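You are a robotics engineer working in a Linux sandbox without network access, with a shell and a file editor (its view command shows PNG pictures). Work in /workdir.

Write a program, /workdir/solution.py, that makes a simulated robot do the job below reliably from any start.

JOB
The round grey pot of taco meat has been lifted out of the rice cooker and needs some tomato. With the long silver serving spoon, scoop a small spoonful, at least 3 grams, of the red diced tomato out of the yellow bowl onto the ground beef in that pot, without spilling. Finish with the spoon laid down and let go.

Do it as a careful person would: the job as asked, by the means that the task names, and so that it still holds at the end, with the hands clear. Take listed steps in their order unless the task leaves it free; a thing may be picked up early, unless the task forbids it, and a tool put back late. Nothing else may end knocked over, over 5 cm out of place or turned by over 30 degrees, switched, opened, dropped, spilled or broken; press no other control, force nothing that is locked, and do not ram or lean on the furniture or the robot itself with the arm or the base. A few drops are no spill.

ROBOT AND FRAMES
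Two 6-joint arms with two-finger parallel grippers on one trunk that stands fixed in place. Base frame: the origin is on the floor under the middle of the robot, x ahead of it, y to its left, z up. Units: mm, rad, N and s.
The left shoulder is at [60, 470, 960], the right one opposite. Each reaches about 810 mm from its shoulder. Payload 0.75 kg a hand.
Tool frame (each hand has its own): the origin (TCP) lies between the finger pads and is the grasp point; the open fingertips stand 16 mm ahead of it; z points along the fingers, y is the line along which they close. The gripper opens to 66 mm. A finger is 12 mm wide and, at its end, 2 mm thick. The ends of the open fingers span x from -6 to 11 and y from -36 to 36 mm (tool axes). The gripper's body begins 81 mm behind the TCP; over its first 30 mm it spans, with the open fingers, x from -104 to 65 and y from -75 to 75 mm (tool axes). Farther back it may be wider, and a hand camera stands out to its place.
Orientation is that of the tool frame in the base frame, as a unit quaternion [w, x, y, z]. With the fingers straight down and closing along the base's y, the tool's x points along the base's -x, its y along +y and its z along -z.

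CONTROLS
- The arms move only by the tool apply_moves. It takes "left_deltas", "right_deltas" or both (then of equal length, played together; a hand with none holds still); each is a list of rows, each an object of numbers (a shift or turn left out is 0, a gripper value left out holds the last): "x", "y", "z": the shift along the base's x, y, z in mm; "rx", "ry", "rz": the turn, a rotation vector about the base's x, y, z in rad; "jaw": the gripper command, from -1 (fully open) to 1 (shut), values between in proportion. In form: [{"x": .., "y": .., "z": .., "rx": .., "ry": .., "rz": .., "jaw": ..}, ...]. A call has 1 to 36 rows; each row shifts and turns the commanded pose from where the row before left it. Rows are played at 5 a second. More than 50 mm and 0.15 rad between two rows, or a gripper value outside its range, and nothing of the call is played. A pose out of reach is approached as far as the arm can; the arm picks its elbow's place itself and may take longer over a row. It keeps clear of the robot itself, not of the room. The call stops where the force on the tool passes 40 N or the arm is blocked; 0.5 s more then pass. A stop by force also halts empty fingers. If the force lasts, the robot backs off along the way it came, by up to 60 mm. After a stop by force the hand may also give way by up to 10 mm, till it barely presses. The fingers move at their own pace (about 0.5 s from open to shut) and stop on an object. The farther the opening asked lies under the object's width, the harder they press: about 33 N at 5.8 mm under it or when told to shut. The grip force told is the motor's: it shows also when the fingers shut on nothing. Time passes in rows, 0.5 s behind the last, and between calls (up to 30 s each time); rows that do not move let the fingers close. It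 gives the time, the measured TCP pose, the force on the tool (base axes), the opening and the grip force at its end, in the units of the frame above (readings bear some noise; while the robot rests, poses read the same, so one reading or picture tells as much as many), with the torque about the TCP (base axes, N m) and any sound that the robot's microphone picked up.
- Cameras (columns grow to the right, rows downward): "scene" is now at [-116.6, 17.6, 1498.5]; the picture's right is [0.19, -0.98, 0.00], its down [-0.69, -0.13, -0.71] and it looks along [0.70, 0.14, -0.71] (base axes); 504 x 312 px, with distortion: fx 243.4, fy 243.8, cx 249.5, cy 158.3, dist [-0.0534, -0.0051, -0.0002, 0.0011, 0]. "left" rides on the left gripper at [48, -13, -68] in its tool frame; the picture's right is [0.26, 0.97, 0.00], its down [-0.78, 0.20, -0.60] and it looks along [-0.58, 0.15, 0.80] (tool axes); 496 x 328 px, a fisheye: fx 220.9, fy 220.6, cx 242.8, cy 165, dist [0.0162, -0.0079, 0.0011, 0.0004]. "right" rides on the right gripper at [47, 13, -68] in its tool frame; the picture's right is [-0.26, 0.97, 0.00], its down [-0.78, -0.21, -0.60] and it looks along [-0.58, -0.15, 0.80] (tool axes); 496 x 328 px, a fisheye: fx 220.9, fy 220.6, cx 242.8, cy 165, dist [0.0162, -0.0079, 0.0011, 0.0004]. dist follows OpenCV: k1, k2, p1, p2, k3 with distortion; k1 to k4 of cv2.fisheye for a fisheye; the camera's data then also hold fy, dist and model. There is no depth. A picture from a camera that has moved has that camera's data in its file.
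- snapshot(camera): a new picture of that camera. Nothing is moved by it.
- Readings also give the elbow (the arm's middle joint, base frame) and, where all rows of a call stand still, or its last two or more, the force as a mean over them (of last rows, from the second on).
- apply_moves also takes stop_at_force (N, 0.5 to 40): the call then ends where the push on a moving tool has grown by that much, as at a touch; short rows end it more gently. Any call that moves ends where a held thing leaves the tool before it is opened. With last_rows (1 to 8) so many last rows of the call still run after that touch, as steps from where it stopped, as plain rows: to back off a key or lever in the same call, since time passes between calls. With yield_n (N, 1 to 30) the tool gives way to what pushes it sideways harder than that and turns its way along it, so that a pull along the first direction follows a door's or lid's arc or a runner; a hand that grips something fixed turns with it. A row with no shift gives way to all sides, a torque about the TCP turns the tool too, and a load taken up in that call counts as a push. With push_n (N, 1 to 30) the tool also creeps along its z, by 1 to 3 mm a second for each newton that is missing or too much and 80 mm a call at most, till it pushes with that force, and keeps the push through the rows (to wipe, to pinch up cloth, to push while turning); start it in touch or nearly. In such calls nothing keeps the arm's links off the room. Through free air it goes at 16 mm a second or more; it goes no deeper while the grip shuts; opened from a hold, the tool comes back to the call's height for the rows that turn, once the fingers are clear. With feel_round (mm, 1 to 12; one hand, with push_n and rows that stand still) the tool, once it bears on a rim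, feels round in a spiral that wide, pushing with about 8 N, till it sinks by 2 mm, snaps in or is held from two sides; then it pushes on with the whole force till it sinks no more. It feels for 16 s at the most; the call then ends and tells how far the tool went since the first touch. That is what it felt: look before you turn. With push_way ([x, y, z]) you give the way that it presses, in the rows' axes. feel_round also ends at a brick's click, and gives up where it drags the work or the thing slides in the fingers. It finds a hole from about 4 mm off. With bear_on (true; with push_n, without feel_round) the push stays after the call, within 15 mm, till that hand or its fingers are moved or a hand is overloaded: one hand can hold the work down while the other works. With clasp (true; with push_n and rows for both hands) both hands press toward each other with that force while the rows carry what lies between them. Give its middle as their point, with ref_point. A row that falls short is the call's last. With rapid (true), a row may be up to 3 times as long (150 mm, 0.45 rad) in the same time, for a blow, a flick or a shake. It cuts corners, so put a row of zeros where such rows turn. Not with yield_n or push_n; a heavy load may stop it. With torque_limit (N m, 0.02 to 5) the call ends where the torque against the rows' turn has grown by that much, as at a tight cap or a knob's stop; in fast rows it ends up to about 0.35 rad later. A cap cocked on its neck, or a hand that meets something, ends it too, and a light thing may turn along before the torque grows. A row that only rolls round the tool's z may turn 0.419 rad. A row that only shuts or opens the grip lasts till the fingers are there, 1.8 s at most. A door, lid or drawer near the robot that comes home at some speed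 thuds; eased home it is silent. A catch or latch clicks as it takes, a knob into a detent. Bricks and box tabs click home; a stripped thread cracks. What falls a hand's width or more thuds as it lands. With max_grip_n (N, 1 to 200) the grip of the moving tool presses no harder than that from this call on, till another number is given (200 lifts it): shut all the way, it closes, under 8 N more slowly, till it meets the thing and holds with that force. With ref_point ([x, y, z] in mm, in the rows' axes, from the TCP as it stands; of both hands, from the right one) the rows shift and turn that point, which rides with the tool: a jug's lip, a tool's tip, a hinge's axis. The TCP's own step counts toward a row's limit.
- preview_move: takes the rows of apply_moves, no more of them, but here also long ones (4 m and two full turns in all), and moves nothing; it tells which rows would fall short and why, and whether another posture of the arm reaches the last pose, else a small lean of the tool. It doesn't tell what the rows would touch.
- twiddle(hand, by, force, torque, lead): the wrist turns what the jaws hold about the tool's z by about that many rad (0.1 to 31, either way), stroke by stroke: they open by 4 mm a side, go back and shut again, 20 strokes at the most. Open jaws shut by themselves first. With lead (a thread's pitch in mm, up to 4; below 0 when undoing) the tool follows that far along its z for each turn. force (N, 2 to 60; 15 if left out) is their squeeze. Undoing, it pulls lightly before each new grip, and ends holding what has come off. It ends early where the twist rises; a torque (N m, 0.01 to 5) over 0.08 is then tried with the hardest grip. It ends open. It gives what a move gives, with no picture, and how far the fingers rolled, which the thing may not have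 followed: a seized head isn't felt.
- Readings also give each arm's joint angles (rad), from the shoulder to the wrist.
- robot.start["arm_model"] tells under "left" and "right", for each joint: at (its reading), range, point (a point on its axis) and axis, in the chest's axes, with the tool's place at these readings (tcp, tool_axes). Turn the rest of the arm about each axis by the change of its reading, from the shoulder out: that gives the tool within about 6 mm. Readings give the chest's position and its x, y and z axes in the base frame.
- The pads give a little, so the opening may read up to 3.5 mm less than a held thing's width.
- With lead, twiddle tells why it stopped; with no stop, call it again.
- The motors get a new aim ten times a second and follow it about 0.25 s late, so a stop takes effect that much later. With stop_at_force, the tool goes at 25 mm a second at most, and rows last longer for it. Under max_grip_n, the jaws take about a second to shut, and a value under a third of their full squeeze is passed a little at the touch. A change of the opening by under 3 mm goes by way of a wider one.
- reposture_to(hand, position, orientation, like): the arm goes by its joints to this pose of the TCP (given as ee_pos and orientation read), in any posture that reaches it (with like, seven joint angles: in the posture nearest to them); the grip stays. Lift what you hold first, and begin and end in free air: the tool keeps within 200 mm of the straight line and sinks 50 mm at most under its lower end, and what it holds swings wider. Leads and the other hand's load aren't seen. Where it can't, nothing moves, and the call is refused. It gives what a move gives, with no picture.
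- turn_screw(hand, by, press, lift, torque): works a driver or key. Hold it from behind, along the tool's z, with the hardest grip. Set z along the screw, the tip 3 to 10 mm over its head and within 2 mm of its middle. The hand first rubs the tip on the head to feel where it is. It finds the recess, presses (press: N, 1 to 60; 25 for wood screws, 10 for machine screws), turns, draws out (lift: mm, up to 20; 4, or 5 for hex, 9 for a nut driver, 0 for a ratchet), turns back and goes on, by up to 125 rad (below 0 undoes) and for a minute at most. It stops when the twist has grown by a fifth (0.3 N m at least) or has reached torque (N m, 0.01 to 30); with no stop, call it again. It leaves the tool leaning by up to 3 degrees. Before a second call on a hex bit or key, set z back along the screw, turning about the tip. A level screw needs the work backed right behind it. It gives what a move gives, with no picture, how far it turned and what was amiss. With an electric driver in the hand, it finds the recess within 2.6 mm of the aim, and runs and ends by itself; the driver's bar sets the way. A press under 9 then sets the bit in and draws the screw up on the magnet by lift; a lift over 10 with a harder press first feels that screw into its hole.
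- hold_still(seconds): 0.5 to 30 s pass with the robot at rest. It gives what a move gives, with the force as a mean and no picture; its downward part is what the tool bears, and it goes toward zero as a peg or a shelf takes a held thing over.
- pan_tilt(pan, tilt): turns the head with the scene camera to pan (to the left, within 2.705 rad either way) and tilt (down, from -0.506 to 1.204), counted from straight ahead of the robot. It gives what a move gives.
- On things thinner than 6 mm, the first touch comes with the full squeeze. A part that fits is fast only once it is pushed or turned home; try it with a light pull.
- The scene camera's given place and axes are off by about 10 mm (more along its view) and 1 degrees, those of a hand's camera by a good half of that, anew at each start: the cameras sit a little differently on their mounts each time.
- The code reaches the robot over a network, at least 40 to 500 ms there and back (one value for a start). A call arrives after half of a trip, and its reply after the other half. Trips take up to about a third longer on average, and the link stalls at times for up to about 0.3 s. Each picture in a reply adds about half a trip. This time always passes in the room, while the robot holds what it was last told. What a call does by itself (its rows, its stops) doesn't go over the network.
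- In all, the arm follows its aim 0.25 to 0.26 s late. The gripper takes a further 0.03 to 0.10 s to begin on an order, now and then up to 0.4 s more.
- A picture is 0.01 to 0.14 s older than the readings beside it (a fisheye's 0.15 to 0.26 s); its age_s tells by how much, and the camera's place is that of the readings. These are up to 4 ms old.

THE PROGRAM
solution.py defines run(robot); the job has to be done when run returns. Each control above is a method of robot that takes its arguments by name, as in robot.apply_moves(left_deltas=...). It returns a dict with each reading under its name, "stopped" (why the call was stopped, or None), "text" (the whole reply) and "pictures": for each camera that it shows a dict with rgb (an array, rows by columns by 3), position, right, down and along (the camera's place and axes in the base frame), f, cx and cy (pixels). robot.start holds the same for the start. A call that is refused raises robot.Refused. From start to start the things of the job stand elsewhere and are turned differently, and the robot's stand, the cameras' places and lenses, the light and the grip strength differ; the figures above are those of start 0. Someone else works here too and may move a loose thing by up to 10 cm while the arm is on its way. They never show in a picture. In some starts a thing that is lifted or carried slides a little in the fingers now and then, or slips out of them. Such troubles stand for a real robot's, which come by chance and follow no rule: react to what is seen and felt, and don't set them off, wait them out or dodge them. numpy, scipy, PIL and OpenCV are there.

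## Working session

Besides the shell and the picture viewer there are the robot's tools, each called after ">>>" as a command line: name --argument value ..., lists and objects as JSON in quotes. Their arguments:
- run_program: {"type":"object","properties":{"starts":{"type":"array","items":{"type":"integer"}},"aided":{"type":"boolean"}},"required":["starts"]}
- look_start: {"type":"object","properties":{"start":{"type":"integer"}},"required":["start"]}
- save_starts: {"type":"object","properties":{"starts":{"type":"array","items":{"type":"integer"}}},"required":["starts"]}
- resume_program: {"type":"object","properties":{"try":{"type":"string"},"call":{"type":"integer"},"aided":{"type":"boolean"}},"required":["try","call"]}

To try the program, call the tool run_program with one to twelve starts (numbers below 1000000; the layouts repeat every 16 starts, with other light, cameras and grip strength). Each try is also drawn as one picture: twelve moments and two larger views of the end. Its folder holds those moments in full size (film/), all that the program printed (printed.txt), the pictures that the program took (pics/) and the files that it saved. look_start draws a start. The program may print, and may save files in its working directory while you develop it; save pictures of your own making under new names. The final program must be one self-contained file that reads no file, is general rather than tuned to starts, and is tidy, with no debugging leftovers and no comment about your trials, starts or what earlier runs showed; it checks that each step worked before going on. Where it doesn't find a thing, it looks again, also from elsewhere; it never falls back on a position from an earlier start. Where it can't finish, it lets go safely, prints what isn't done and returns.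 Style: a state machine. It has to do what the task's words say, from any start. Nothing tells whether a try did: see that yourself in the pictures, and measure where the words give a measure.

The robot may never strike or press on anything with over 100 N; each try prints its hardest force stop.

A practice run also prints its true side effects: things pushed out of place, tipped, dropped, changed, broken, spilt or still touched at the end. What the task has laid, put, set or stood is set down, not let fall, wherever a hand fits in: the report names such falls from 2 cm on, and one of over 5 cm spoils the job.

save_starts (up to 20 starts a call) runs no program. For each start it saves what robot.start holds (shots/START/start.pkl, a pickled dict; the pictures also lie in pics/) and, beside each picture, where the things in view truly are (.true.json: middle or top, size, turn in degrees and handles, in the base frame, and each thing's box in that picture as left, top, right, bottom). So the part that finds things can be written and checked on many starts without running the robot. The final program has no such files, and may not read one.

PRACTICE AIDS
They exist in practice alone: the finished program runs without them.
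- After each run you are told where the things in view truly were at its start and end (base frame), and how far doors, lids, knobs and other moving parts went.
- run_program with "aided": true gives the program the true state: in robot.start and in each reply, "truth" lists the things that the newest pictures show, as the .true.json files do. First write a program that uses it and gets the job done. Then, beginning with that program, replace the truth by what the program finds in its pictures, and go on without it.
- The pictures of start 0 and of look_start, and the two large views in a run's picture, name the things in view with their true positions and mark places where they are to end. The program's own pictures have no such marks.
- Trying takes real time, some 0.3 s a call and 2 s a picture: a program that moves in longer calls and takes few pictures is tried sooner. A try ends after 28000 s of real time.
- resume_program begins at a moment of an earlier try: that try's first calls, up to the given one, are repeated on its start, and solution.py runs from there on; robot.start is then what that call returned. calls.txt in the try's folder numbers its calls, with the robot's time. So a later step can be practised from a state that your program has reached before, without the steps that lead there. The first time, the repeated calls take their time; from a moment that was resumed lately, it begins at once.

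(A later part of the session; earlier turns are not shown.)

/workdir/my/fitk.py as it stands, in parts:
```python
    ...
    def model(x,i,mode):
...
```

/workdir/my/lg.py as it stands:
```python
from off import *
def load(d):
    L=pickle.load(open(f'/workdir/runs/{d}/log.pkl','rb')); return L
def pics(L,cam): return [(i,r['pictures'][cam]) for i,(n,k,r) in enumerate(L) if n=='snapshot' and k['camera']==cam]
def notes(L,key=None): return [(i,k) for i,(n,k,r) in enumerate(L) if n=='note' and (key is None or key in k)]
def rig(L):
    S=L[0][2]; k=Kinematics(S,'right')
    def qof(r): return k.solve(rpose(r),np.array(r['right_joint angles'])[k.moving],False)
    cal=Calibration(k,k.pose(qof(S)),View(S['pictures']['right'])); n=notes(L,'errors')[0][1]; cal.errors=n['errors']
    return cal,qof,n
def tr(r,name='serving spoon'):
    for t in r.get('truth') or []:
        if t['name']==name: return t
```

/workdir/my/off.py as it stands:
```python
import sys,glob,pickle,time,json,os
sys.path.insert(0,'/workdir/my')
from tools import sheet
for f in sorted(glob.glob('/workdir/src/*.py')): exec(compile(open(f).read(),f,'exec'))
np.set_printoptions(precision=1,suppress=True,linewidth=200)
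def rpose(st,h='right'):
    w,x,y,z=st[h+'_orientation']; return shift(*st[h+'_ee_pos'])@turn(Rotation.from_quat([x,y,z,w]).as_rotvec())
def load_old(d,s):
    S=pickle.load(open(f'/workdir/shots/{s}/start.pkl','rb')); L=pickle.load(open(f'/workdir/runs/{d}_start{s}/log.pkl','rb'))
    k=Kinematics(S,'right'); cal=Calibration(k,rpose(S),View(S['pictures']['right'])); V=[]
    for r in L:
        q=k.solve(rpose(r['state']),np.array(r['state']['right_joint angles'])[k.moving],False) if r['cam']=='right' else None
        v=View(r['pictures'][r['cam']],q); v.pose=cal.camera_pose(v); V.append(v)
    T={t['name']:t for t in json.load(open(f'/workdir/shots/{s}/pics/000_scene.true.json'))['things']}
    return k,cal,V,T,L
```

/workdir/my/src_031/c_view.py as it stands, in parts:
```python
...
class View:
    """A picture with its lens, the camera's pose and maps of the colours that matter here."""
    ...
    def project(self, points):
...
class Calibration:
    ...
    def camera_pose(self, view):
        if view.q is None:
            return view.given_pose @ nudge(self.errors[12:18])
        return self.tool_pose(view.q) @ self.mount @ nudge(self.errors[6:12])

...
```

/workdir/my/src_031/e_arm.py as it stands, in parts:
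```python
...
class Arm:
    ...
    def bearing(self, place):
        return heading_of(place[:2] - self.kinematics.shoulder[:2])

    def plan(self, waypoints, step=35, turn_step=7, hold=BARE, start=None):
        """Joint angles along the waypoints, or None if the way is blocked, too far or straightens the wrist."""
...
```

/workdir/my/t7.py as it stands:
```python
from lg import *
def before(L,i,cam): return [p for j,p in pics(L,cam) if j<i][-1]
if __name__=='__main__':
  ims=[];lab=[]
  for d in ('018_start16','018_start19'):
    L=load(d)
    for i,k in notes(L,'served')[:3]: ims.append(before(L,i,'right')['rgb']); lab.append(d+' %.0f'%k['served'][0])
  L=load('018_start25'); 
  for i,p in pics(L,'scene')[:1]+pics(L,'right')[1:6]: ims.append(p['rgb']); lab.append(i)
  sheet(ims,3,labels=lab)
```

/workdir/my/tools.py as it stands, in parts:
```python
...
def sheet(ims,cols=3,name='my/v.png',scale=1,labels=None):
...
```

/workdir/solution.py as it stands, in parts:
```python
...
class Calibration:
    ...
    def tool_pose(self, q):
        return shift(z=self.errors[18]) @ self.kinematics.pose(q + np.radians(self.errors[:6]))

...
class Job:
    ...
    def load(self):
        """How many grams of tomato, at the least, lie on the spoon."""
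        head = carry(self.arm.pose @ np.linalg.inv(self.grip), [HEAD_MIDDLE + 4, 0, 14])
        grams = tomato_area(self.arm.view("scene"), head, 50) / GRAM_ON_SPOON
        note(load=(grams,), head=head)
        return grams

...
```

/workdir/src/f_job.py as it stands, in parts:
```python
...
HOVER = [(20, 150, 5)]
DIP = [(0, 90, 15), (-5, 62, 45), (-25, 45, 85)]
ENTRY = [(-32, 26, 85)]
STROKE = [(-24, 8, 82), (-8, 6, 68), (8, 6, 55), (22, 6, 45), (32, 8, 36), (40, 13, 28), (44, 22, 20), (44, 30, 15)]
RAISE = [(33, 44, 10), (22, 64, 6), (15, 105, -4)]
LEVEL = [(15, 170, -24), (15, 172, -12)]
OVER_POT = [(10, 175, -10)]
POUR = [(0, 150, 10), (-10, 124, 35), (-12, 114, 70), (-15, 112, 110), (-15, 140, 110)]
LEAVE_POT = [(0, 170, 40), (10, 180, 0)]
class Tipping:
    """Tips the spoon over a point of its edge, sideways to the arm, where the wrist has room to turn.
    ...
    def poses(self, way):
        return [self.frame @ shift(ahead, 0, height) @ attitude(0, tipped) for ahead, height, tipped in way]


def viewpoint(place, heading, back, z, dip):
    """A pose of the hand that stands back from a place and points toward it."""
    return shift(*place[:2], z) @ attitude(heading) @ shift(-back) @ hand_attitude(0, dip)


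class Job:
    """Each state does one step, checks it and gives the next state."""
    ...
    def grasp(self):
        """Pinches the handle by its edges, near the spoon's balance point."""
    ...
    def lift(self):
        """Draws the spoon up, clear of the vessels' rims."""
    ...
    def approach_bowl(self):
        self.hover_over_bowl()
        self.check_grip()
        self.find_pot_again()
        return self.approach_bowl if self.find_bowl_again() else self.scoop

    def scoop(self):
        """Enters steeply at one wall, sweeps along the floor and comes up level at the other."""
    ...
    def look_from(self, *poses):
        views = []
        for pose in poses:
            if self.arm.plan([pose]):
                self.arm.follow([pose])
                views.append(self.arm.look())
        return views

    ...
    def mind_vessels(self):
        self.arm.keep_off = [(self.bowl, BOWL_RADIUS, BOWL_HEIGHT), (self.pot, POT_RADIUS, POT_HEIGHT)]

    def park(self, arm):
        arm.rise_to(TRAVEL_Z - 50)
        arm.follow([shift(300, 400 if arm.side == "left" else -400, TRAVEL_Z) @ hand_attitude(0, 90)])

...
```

```bash
cd /workdir && cp my/final_v1.py solution.py && cd my && python t15.py 033_start201 033_start212 033_start217 033_start233 033_start214 033_start215; cat > t41.py <<'EOF'
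from t7 import *
for d in sys.argv[1:]:
    L=load(d); cal,qof,n=rig(L); print(d,cal.errors[:6],cal.errors[18])
    i0=notes(L,'grasp')[0][0]; i1=notes(L,'down')[0][0]
    for i in range(i0,i1):
        nm,k,r=L[i]
        if nm=='apply_moves':
            q=qof(r); P=cal.tool_pose(q); t=tr(r)
            print(i,len(k['right_deltas']),P[:3,3].round(),'q',np.round(q*100).astype(int),'F',r['right_wrist_force'],'o',r['right_opening'],r['stopped'] and 'STOP')
        elif nm=='note': print('   ',{a:b for a,b in k.items() if a!='head'})
EOF
python t41.py 033_start217 033_start233
```

```text
033_start201 
33:54s z18 th-0 p0 x128 z11 o8.7 | 37:64s z157 th2 p6 x125 z9 o8.5 | 44:82s z73 th21 p3 x126 z9 o8.5 | 54:103s z159 th-5 p5 x121 z8 o8.3 | 57:112s z185 th27 p8 x116 z9 o7.8 | 62:124s z238 th12 p12 x112 z3 o7.8 | 64:129s z40 th1 p7 x113 z3 o7.8 | 65:130s z33 th1 p4 x113 z2 o7.8 | 66:132s z27 th1 p-1 x114 z1 o7.8 | 
033_start212 
42:51s z17 th-0 p0 x133 z11 o9.0 | 54:77s z72 th19 p3 x128 z11 o8.2 | 63:88s z173 th-6 p6 x128 z9 o8.2 | 64:96s z165 th-6 p10 x124 z6 o8.2 | 69:108s z205 th28 p13 x119 z5 o8.2 | 84:134s z44 th1 p10 x117 z-0 o7.4 | 85:134s z37 th1 p4 x118 z-2 o7.8 | 86:136s z32 th0 p1 x118 z-4 o7.8 | 
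137:195s z18 th0 p2 x135 z10 o9.0 | 160:241s z160 th-5 p6 x130 z7 o8.6 | 165:256s z187 th1 p9 x127 z6 o8.2 | 169:262s z85 th0 p12 x119 z2 o8.2 | 170:264s z40 th1 p6 x120 z1 o8.2 | 171:265s z31 th1 p0 x121 z-1 o8.2 | 
033_start217 
44:52s z17 th0 p-0 x129 z12 o8.5 | 48:62s z155 th1 p6 x125 z11 o8.6 | 54:69s z147 th60 p4 x120 z7 o8.1 | 55:77s z72 th23 p1 x119 z7 o8.1 | 65:96s z159 th-6 p5 x113 z10 o7.7 | 72:115s z220 th13 p3 x108 z9 o7.0 | 74:119s z42 th1 p7 x109 z12 o6.3 | 
78 apply_moves 123.3 serving spoon [ 438. -114.  920.    2.] [ 436. -114.  910.    2.] [460.2, -106.8, 933.2]
033_start233 
42:51s z17 th0 p-0 x129 z11 o8.5 | 55:78s z75 th21 p3 x125 z9 o8.6 | 73:115s z227 th12 p8 x120 z9 o8.2 | 76:121s z29 th1 p5 x124 z10 o8.2 | 77:122s z21 th1 p0 x125 z9 o8.2 | 
033_start214 
42:57s z17 th0 p-0 x135 z12 o8.7 | 53:84s z70 th20 p2 x133 z11 o8.7 | 73:126s z34 th1 p0 x135 z11 o8.7 | 
033_start215 
43:50s z18 th-1 p1 x127 z10 o8.7 | 47:60s z163 th1 p7 x126 z8 o8.5 | 53:67s z147 th59 p4 x127 z8 o8.5 | 54:75s z70 th20 p2 x127 z7 o8.5 | 64:92s z158 th-6 p7 x123 z8 o8.5 | 72:110s z218 th13 p10 x116 z4 o8.0 | 73:113s z84 th0 p14 x113 z2 o7.7 | 74:114s z39 th1 p7 x114 z-0 o7.6 | 75:115s z33 th1 p1 x114 z-2 o7.6 | 
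033_start217 [-0.5 -0.   0.4  2.4 -1.7  0.7] 2.539009553723774
    {'grasp': (np.float64(-1.3058303317522093), np.float64(0.9500191551897205), np.float64(-1.060400578914972))}
44 3 [ 442. -140.  917.] q [  99   36  193 -153   78  214] F [-5.2, -5.0, 4.7] o 8.5 None
45 19 [ 434. -122. 1050.] q [ 104   18  169 -113   95  161] F [1.1, 0.1, -10.3] o 8.5 None
46 8 [ 478. -254. 1120.] q [ 48 -10 168  -1  81  -3] F [-0.3, 2.4, -10.4] o 8.5 None
    {'tipping': (30, 0)}
48 12 [ 615. -294. 1055.] q [   3   71   80   94  154 -149] F [-28.7, 0.3, -7.5] o 8.6 None
    {'pot': (np.float64(0.0), np.float64(0.0))}
    {'bowl': (np.float64(-1.75), np.float64(0.5))}
53 23 [ 584. -227. 1068.] q [  61   54   89  -57  137 -126] F [-0.2, -1.3, 2.2] o 8.5 None
54 6 [ 589. -236. 1047.] q [  60   52  101  -60  127 -118] F [22.4, 16.6, 5.0] o 8.1 None
55 36 [ 598. -262.  972.] q [  20   55  119   55  112 -159] F [-2.1, 0.5, 2.6] o 8.1 None
56 8 [ 600. -266.  962.] q [  13   62  119   80  120 -168] F [-22.7, -2.3, -3.6] o 8.1 None
57 13 [ 618. -294.  998.] q [   1   75   99  108  145 -167] F [-26.8, 0.2, -3.3] o 8.1 None
58 15 [ 619. -291. 1043.] q [  -1   77   88  120  154 -154] F [0.3, -1.1, -8.6] o 8.1 None
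    {'load': (np.float32(7.265159),)}
    {'pot': (np.float64(0.0), np.float64(0.0))}
    {'tipping': (65, 0)}
64 7 [ 582. -291. 1068.] q [   3   41  135  111  122 -145] F [22.6, -1.3, 0.8] o 8.3 None
65 36 [ 567.  -43. 1059.] q [  53   60  106   97   81 -107] F [-20.6, -13.9, -4.2] o 7.7 None
    {'pot': (np.float64(0.0), np.float64(0.625))}
68 36 [ 539.    6. 1083.] q [  99   68   89 -112   91  -64] F [2.6, 2.0, 5.4] o 7.6 None
69 11 [ 527.   22. 1103.] q [ 105   73   84 -135   98  -72] F [-2.4, -5.6, -9.2] o 7.6 None
70 19 [ 571.  -30. 1111.] q [ 74  68  59 -13 103 -75] F [-19.7, -17.7, -13.5] o 7.0 STOP
72 13 [ 477. -251. 1120.] q [ 51  -9 167  -8  81   3] F [13.9, 8.4, 3.4] o 7.0 None
73 13 [ 454. -111.  980.] q [ 102   34  169 -124   90  169] F [0.7, 3.4, 4.3] o 6.3 None
74 4 [ 460. -116.  942.] q [ 100   40  175 -134   83  185] F [0.6, 3.2, 5.4] o 6.3 None
75 3 [ 457. -111.  935.] q [ 101   41  175 -136   83  188] F [-7.1, -13.1, 1.6] o 6.3 None
76 4 [ 458. -109.  926.] q [ 101   44  174 -137   83  190] F [-6.6, -9.5, 2.4] o 6.3 None
033_start233 [-0.4 -0.2  0.6  2.4 -1.8  0.7] 2.842717717751439
    {'grasp': (np.float64(0.7559481083814966), np.float64(-1.1773953616199972), np.float64(-0.8057604837462602))}
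42 3 [ 441. -140.  917.] q [ 100   37  192 -151   80  211] F [0.0, -0.5, 6.2] o 8.5 None
43 19 [ 433. -122. 1050.] q [ 104   18  169 -114   96  159] F [2.0, 0.6, -10.3] o 8.5 None
44 8 [ 476. -252. 1119.] q [ 49  -9 167  -3  81   0] F [0.7, 0.6, -9.5] o 8.6 None
    {'tipping': (30, 0)}
46 12 [ 613. -294. 1054.] q [   3   70   82   94  153 -150] F [-27.0, 0.1, -8.2] o 8.6 None
    {'pot': (np.float64(0.0), np.float64(0.625))}
    {'bowl': (np.float64(-1.5), np.float64(0.75))}
51 23 [ 585. -226. 1068.] q [  61   54   91  -58  135 -126] F [2.2, -0.2, 3.8] o 8.6 None
52 6 [ 588. -237. 1045.] q [  60   51  104  -60  125 -117] F [23.3, 17.3, 5.7] o 8.6 None
53 1 [ 588. -238. 1045.] q [  60   51  104  -60  126 -116] F [2.3, 0.2, -8.2] o 8.6 None
54 1 [ 587. -236. 1049.] q [  60   51  102  -59  127 -118] F [-2.0, -2.2, -9.3] o 8.6 None
55 36 [ 595. -262.  975.] q [  19   55  121   60  112 -161] F [2.9, 0.7, 2.4] o 8.6 None
56 7 [ 595. -265.  967.] q [  13   60  121   81  119 -170] F [-22.2, -0.9, -3.5] o 8.6 None
57 13 [ 616. -294.  997.] q [   0   75  100  108  145 -168] F [-25.7, 2.1, -2.0] o 8.6 None
58 15 [ 616. -292. 1042.] q [  -1   75   91  119  153 -155] F [0.6, -1.2, -7.8] o 8.6 None
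    {'load': (np.float32(4.5419765),)}
    {'pot': (np.float64(0.0), np.float64(0.625))}
    {'tipping': (65, 0)}
64 7 [ 581. -292. 1069.] q [   2   40  136  112  122 -147] F [21.8, -0.5, 0.5] o 8.7 None
65 36 [ 567.  -42. 1058.] q [  53   61  105   96   80 -106] F [-20.2, -12.9, -3.6] o 8.7 None
    {'pot': (np.float64(0.875), np.float64(0.625))}
68 36 [ 537.   -3. 1086.] q [  99   63   96 -114   89  -61] F [1.0, 0.1, 3.7] o 8.6 None
69 11 [ 523.   14. 1109.] q [ 105   69   90 -137   98  -69] F [-3.5, -7.6, -9.4] o 8.6 None
70 19 [ 573.  -46. 1077.] q [ 56  61  92  66  86 -86] F [6.6, 4.1, 5.8] o 8.5 None
    {'load': (np.float32(0.0),)}
73 12 [ 475. -251. 1127.] q [ 50 -11 167  -6  81  -2] F [12.9, 6.4, 3.0] o 8.2 None
74 13 [ 439. -110.  977.] q [ 105   33  172 -125   92  174] F [0.3, 2.6, 4.9] o 8.2 None
75 5 [ 439. -115.  934.] q [ 104   39  180 -135   86  191] F [0.0, 3.4, 5.6] o 8.2 None
76 2 [ 442. -112.  929.] q [ 104   41  178 -136   86  192] F [-7.7, -13.5, 2.8] o 8.2 None
77 4 [ 443. -111.  921.] q [ 103   43  178 -138   84  194] F [-0.2, -2.8, 4.0] o 8.2 None
```

View /workdir/runs/033_start217/film.png

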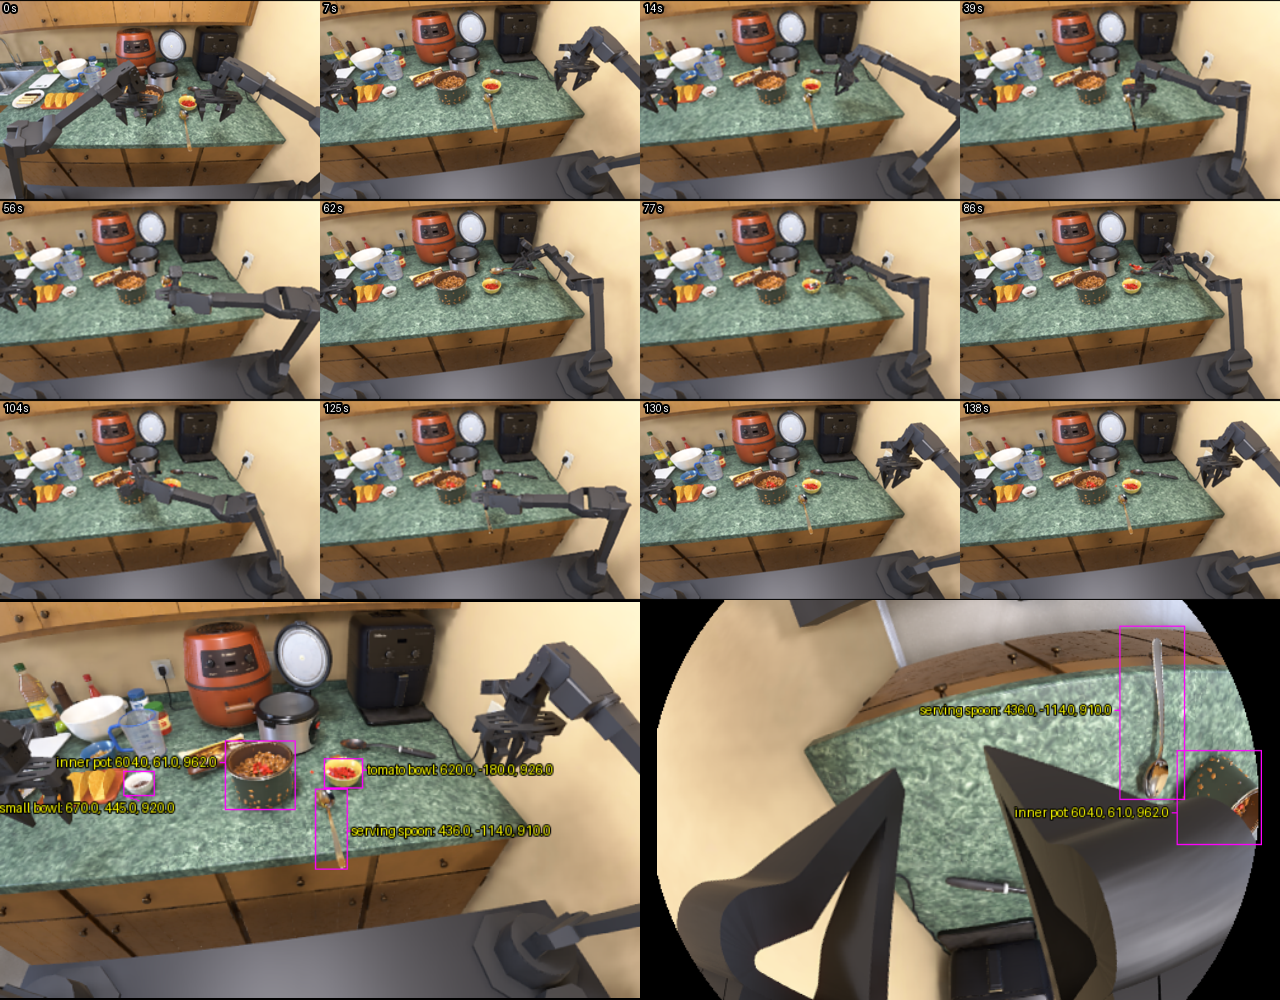

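```bash
cd /workdir/my && grep -n "^GRIP" src_028/f_job.py ../src/f_job.py; python t15.py $(ls ../runs | grep ^028) 033_start213 033_start249 031_start20 031_start26| cut -c1-520
```

```text
src_028/f_job.py:10:GRIP = shift(130, 0, 20) @ hand_attitude(0, 31)  # the hand's pose on the spoon
../src/f_job.py:10:GRIP = shift(130, 0, 18.5) @ hand_attitude(0, 32)  # the hand's pose on the spoon
028_start18 
42:50s z19 th-1 p1 x129 z10 o8.9 | 54:78s z65 th11 p3 x131 z10 o8.6 | 
028_start22 
42:61s z20 th-1 p1 x136 z8 o8.7 | 51:78s z169 th61 p4 x130 z3 o8.7 | 55:94s z99 th-7 p7 x126 z10 o8.7 | 56:98s z146 th-13 p9 x125 z9 o8.7 | 75:136s z24 th-0 p3 x135 z8 o8.7 | 
028_start26 
42:49s z20 th-1 p1 x128 z8 o8.7 | 51:65s z166 th61 p5 x128 z10 o8.7 | 72:113s z221 th13 p8 x122 z6 o8.3 | 76:120s z23 th-0 p0 x124 z6 o8.3 | 
028_start27 
44:49s z20 th-1 p1 x142 z9 o8.8 | 53:65s z166 th61 p4 x133 z5 o8.8 | 66:94s z163 th-6 p6 x136 z9 o8.8 | 78:119s z24 th0 p3 x141 z8 o8.8 | 
028_start28 
42:60s z20 th-2 p3 x137 z10 o7.8 | 43:65s z150 th-1 p1 x138 z10 o7.8 | 56:97s z146 th-14 p3 x140 z8 o7.8 | 
028_start29 
45:57s z18 th-1 p1 x122 z10 o8.7 | 57:86s z63 th11 p3 x139 z13 o8.7 | 
028_start30 
42:56s z18 th-1 p1 x140 z10 o8.8 | 75:127s z29 th-0 p3 x141 z9 o8.8 | 
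028_start31 
42:59s z19 th-1 p1 x125 z10 o8.4 | 52:78s z150 th59 p4 x125 z10 o8.4 | 63:106s z159 th-6 p2 x125 z10 o8.6 | 66:115s z187 th27 p4 x124 z11 o8.4 | 72:129s z79 th-0 p2 x125 z9 o8.4 | 75:134s z20 th0 p-0 x124 z9 o8.4 | 
033_start213 
44:58s z19 th-1 p1 x131 z10 o8.6 | 
90:120s z17 th-2 p-1 x133 z7 o8.7 | 101:139s z147 th59 p1 x132 z9 o8.7 | 105:156s z147 th-12 p3 x135 z7 o8.7 | 115:173s z184 th28 p6 x132 z6 o8.8 | 121:187s z79 th0 p10 x129 z3 o8.8 | 122:189s z40 th1 p8 x130 z3 o8.8 | 123:190s z30 th1 p2 x131 z3 o8.8 | 
033_start249 
39:51s z17 th-0 p0 x128 z11 o8.4 | 
84:109s z17 th-1 p1 x132 z10 o8.8 | 86:115s z218 th13 p4 x128 z8 o8.8 | 
031_start20 
42:50s z17 th-0 p0 x134 z12 o8.4 | 53:75s z68 th20 p2 x135 z13 o8.4 | 
031_start26 
44:54s z18 th0 p-0 x130 z11 o8.5 | 48:64s z160 th1 p3 x130 z11 o7.8 | 70:114s z190 th1 p6 x129 z12 o7.7 | 

79 apply_moves 125.8 serving spoon [ 396. -114.  919.    1.] [ 395. -114.  910.    2.] [400.2, -127.2, 917.6]
116 apply_moves 177.3 serving spoon [ 395. -114.  910.    2.] [450. -80. 911.   4.] [397.0, -122.2, 959.5]
```

```bash
cd /workdir/my && cat > k8.py <<'EOF'
from k7 import *
LAY2=[((340,-143),(520,-180),(510,31)),((390,-143),(570,-180),(564,47)),((440,-143),(620,-180),(604,61)),((440,-143),(620,-180),(612,15)),((440,-193),(620,-230),(612,31))]
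def info(J,T,way):
    p=J.arm.plan(T.poses(way),10,4,hold=T.edge@J.grip)
    if p is None: return '   --    '
    p=np.array(p); return '%.2f/%.2f'%(p[:,2].min(),p[:,4].min())
for s,b,p in LAY2:
  for op in (8.8,7.6):
    J=Job(Rb); J.bowl,J.pot=np.array(b,float),np.array(p,float); J.mind_vessels(); J.arm.model.errors[:6]=[-.4,-.1,.5,2.4,-1.7,.7]; J.arm.model.errors[18]=2.5
    J.spoon=np.r_[s[0]+53,s[1],0,0,0.]; J.park(J.arm); J.look_from(viewpoint(s,0,30,1070,100),viewpoint(s,0,35,990,98)); J.grasp(); J.lift(); J.arm.opening=op
    print(b,p,op,'bowl',[info(J,Tipping(J.bowl,J.arm.bearing(J.bowl),k),HOVER+DIP+ENTRY+STROKE+RAISE+LEVEL) for k in (30,35,40,50)],end=' ')
    J.approach_bowl(); J.arm.opening=8.8; J.scoop(); J.arm.opening=op
    print('pot',[info(J,Tipping(J.pot,J.arm.bearing(J.pot),*k),OVER_POT+POUR+LEAVE_POT) for k in [(65,0),(75,0),(75,15),(80,20),(80,40)]])
EOF
python k8.py; cat > t42.py <<'EOF'
from t7 import *
import glob
R=[]
for f in sorted(glob.glob('/workdir/runs/0[23]*/log.pkl')):
    d=f.split('/')[3]
    if int(d[:3])<22: continue
    L=load(d); best=(0,)
    for nm,k,r in L:
        if nm=='apply_moves' and 'right_wrist_force' in r:
            F=np.linalg.norm(r['right_wrist_force']); q=r['right_joint angles'][3]
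            if r['stopped'] and 'force' in r['stopped']: print(d,'STOP',q,r['right_ee_pos'])
            if r['right_ee_pos'][2]>1000 and F>best[0]: best=(round(F),q,round(F*np.sin(q),1))
    R.append(best)
print(R)
EOF
python t42.py | sed 's/np.float64//g'
```

```text
(520, -180) (510, 31) 8.8 bowl ['1.39/0.75', '1.52/0.74', '1.63/0.68', '1.75/0.41'] pot ['1.37/0.53', '1.46/0.35', '1.47/0.33', '1.47/0.27', '1.48/0.25']
(520, -180) (510, 31) 7.6 bowl ['1.37/0.75', '1.50/0.74', '1.61/0.67', '1.74/0.40'] 023_start18 STOP 1.929 [411.8, -97.7, 921.4]
023_start26 STOP 1.979 [389.5, -140.5, 913.2]
031_start22 STOP 2.4 [290.1, -215.9, 913.5]
033_start217 STOP 0.595 [569.0, -33.8, 1107.4]
[(29, 0.634, (17.0)), (23, 1.124, (20.6)), (30, 0.719, (20.0)), (21, 0.967, (17.4)), (28, 0.522, (13.7)), (28, 0.869, (21.6)), (33, 0.564, (17.8)), (26, 0.901, (20.4)), (24, 0.956, (19.9)), (26, 0.922, (20.9)), (30, 0.819, (22.3)), (21, 1.045, (18.1)), (24, 0.911, (18.7)), (29, 0.789, (20.9)), (25, 0.915, (19.9)), (25, 0.559, (13.4)), (25, 0.77, (17.3)), (29, 0.658, (17.9)), (27, 0.831, (20.0)), (22, 0.953, (17.8)), (24, 0.859, (17.8)), (33, 0.576, (18.0)), (25, 0.99, (21.1)), (24, 0.92, (19.2)), (28, 0.63, (16.4)), (33, 0.649, (20.1)), (25, 0.963, (20.8)), (25, 0.967, (20.3)), (31, 0.728, (20.6)), (33, 0.585, (18.5)), (25, 0.867, (19.1)), (33, 0.691, (21.1)), (31, 0.675, (19.6)), (30, 0.672, (18.7)), (35, 0.571, (18.7)), (25, 0.92, (19.8)), (25, 0.953, (20.6)), (30, 0.785, (21.1)), (32, 0.651, (19.1)), (32, 0.644, (19.3))]Traceback (most recent call last):
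  File "/workdir/my/k8.py", line 12, in <module>
    J.approach_bowl(); J.arm.opening=8.8; J.scoop(); J.arm.opening=op
    ~~~~~~~~~~~~~~~^^
  File "/workdir/src/f_job.py", line 153, in approach_bowl
    self.hover_over_bowl()
    ~~~~~~~~~~~~~~~~~~~~^^
  File "/workdir/src/f_job.py", line 393, in hover_over_bowl
    self.tipping = self.choose_tipping(self.bowl, [(skew, 0) for skew in (30, 40, 50, 60)],
                   ~~~~~~~~~~~~~~~~~~~^^^^^^^^^^^^^^^^^^^^^^^^^^^^^^^^^^^^^^^^^^^^^^^^^^^^^
                                       HOVER + DIP + ENTRY + STROKE + RAISE + LEVEL)
                                       ^^^^^^^^^^^^^^^^^^^^^^^^^^^^^^^^^^^^^^^^^^^^^
  File "/workdir/src/f_job.py", line 390, in choose_tipping
    raise Trouble("the spoon can't be brought there")
off.Trouble: the spoon can't be brought there
```

```bash
cd /workdir/my && sed -i 's/J.approach_bowl(); J.arm.opening=8.8; J.scoop()/J.arm.opening=8.8; J.approach_bowl(); J.scoop()/' k8.py && python k8.py; grep -ho "tipping [0-9.]* [0-9.]*" ../runs/0{28,29,30,31,33}*/printed.txt | sort | uniq -c; for d in ../runs/0{28,29,30,31,33}*; do echo -n "$(basename $d) $(( $(basename $d | sed 's/.*start//') % 16 )): "; grep -o "load [0-9.]*\|tipping [0-9.]*\|served [0-9. ]*" $d/printed.txt | grep -v 'load 0.00' | tr '\n' ' '; echo; done
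```

```text
(520, -180) (510, 31) 8.8 bowl ['1.39/0.75', '1.52/0.74', '1.63/0.68', '1.75/0.41'] pot ['1.37/0.53', '1.46/0.35', '1.47/0.33', '1.47/0.27', '1.48/0.25']
(520, -180) (510, 31) 7.6 bowl ['1.37/0.75', '1.50/0.74', '1.61/0.67', '1.74/0.40'] pot ['1.30/0.55', '1.44/0.38', '1.46/0.36', '1.47/0.30', '1.47/0.28']
(570, -180) (564, 47) 8.8 bowl ['1.17/0.75', '1.32/0.74', '1.45/0.72', '1.67/0.44'] pot ['1.09/0.61', '1.26/0.42', '1.26/0.40', '1.27/0.34', '1.27/0.31']
(570, -180) (564, 47) 7.6 bowl ['1.15/0.75', '1.30/0.75', '1.42/0.71', '1.63/0.44'] pot ['1.01/0.64', '1.17/0.46', '1.26/0.43', '1.26/0.37', '1.27/0.34']
(620, -180) (604, 61) 8.8 bowl ['0.88/0.75', '1.08/0.75', '1.24/0.74', '1.49/0.50'] pot ['0.80/0.71', '0.99/0.50', '1.00/0.47', '1.00/0.41', '1.01/0.37']
(620, -180) (604, 61) 7.6 bowl ['0.85/0.75', '1.04/0.75', '1.20/0.74', '1.44/0.50'] pot ['0.66/0.75', '0.90/0.55', '0.99/0.51', '1.00/0.45', '1.00/0.41']
(620, -180) (612, 15) 8.8 bowl ['0.88/0.75', '1.08/0.75', '1.24/0.74', '1.49/0.50'] pot ['0.99/0.64', '1.00/0.45', '1.01/0.42', '1.01/0.36', '1.02/0.33']
(620, -180) (612, 15) 7.6 bowl ['0.85/0.75', '1.04/0.75', '1.20/0.74', '1.44/0.50'] pot ['0.91/0.67', '0.99/0.49', '1.00/0.46', '1.01/0.40', '1.02/0.36']
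(620, -230) (612, 31) 8.8 bowl ['1.03/0.75', '1.21/0.74', '1.35/0.74', '1.58/0.47'] pot ['0.93/0.67', '1.12/0.47', '1.13/0.44', '1.14/0.38', '1.14/0.34']
(620, -230) (612, 31) 7.6 bowl ['1.01/0.75', '1.17/0.75', '1.31/0.74', '1.54/0.47'] pot ['0.82/0.70', '1.02/0.51', '1.12/0.48', '1.13/0.42', '1.14/0.38']
      8 tipping 30.0 0.00
      8 tipping 65.0 0.00
028_start18 2: tipping 30.0 load 8.2 tipping 65.0 served 9.1  
028_start22 6: tipping 30.0 load 13.2 tipping 65.0 served 10.2  
028_start26 10: tipping 30.0 load 9.3 tipping 65.0 served 8.7  
028_start27 11: tipping 30.0 load 7.6 tipping 65.0 served 9.2  
028_start28 12: tipping 30.0 load 6.1 tipping 65.0 served 7.9  
028_start29 13: tipping 30.0 load 14.4 tipping 65.0 served 11.3  
028_start30 14: tipping 30.0 load 7.0 tipping 65.0 served 8.5  
028_start31 15: tipping 30.0 load 9.4 tipping 65.0 served 7.7  
029_start17 1: load 10.0 served 8.1  
029_start18 2: 
029_start21 5: 
029_start22 6: 
030_start17 1: load 9.6 served 8.0 9.9  
030_start18 2: load 11.7 served 7.8 8.4  
030_start21 5: 
030_start22 6: 
031_start19 3: load 7.1 load 4.5 served 10.1 14.4  
031_start20 4: load 11.0 
031_start21 5: load 8.9 served 2.9 5.8  
031_start22 6: load 6.8 served 2.7 5.4  
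031_start26 10: load 13.9 served 8.9 12.1  served 8.6 12.3  
033_start201 9: load 4.1 served 5.5 8.5  
033_start212 4: load 1.1 served 2.9 2.9  load 3.5 served 6.7 7.2  
033_start213 5: load 7.9 served 4.3 7.4  
033_start214 6: load 9.7 served 5.6 8.3  
033_start215 7: load 11.6 served 8.6 9.6  
033_start217 9: load 7.3 served 6.0 8.7  
033_start233 9: load 4.5 served 4.6 6.9  
033_start249 9: load 9.8 served 7.3 9.5  
```

```bash
cd /workdir/my && cat > t43.py <<'EOF'
from t7 import *
ims=[];lab=[]
for d in sys.argv[1:]:
    L=load(d); cal,qof,n=rig(L)
    for i,k in notes(L,'load'):
        if k['head'][1]>-100: continue
        e=[x for j,x in notes(L,'errors') if j<i][-1]; cal.errors=e['errors']
        p=before(L,i,'scene'); v=View(p); v.pose=cal.camera_pose(v); u,w=v.project(k['head']).astype(int)
        a=cv2.resize(p['rgb'][w-16:w+54,u-35:u+35],(280,280),interpolation=cv2.INTER_CUBIC)
        m=cv2.resize(v.tomato[w-16:w+54,u-35:u+35],(110,110)); a=np.hstack([a,np.vstack([np.dstack([m*255]*3),np.zeros((170,110,3))]).astype(np.uint8)])
        ims.append(a); lab.append('%s %.1f'%(d[9:],k['load'][0]))
        ms=[x for x in L[:i] if x[0]=='apply_moves'][-4:]
        b=tr(L[0][2],'tomato bowl')['centre']
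        print(d,'%.1f'%k['load'][0],'bowl err',e['b']-b[:2],[ (np.array(tr(m[2])['centre'])-[b[0],b[1],900]).tolist() for m in ms if tr(m[2])], e['errors'][[0,1,2,3,4,5,18]])
sheet(ims,4,labels=lab)
EOF
python t43.py 033_start{201,212,213,214,215,217,233,249} 031_start20 028_start{27,28}
```

```text
033_start201 4.1 bowl err [6.2 0.8] [[-23.0, -95.0, 65.0], [-23.0, -98.0, 55.0], [-6.0, -123.0, 87.0], [-5.0, -119.0, 132.0]] [-0.9 -0.2  0.6  2.4 -1.8  0.5  2.4]
033_start212 1.1 bowl err [-1.2 -6. ] [[-33.0, -97.0, 66.0], [-32.0, -101.0, 58.0], [-16.0, -117.0, 92.0], [-15.0, -114.0, 138.0]] [ 0.7  0.2 -0.  -2.9  0.9 -1.6 -0.3]
033_start212 3.5 bowl err [-2.2 -6. ] [[-35.0, -91.0, 65.0], [-33.0, -96.0, 58.0], [-17.0, -121.0, 90.0], [-17.0, -118.0, 137.0]] [ 0.6  0.2  0.1 -2.8  0.9 -1.8  1.7]
033_start213 7.9 bowl err [-1.2 -3.5] [[-26.0, -92.0, 63.0], [-25.0, -94.0, 56.0], [-7.0, -120.0, 90.0], [-6.0, -115.0, 137.0]] [ 1.   0.4  0.1 -3.4  0.5  1.8  2.6]
033_start214 9.7 bowl err [-2.5  0. ] [[-29.0, -89.0, 62.0], [-28.0, -91.0, 56.0], [-12.0, -119.0, 90.0], [-11.0, -116.0, 138.0]] [-0.4  0.3 -0.1  1.   0.9  3.2  1.8]
033_start215 11.6 bowl err [2.8 2.2] [[-17.0, -96.0, 60.0], [-17.0, -97.0, 54.0], [3.0, -121.0, 86.0], [3.0, -117.0, 135.0]] [ 0.4  0.1 -0.5 -0.6 -0.3 -0.7 -1.1]
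033_start217 7.3 bowl err [3.5 5.5] [[-25.0, -96.0, 66.0], [-24.0, -98.0, 55.0], [-7.0, -123.0, 89.0], [-7.0, -119.0, 133.0]] [-0.5 -0.   0.4  2.4 -1.7  0.7  2.5]
033_start233 4.5 bowl err [1.5 5.2] [[-26.0, -90.0, 68.0], [-26.0, -92.0, 59.0], [-6.0, -119.0, 89.0], [-7.0, -116.0, 134.0]] [-0.4 -0.2  0.6  2.4 -1.8  0.7  2.8]
033_start249 9.8 bowl err [1. 5.] [[-26.0, -91.0, 63.0], [-23.0, -93.0, 56.0], [-8.0, -121.0, 90.0], [-7.0, -116.0, 134.0]] [-0.2 -0.1  0.4  2.4 -1.6  0.5  1.6]
031_start20 11.0 bowl err [-1.  -4.5] [[-31.0, -91.0, 62.0], [-28.0, -93.0, 58.0], [-16.0, -119.0, 89.0], [-16.0, -116.0, 135.0]] [ 0.6  0.3  0.1 -2.8  0.8 -1.3  1.5]
028_start27 7.6 bowl err [-8. -1.] [[-30.0, -89.0, 63.0], [-29.0, -92.0, 58.0], [-14.0, -118.0, 90.0], [-13.0, -116.0, 136.0]] [ 0.2  0.   0.5 -0.8  2.3  0.6  1.6]
028_start28 6.1 bowl err [-4. -6.] [[-26.0, -88.0, 65.0], [-24.0, -90.0, 59.0], [-5.0, -118.0, 91.0], [-5.0, -113.0, 138.0]] [-0.1  0.   0.  -1.5  1.8 -0.9  3. ]
```

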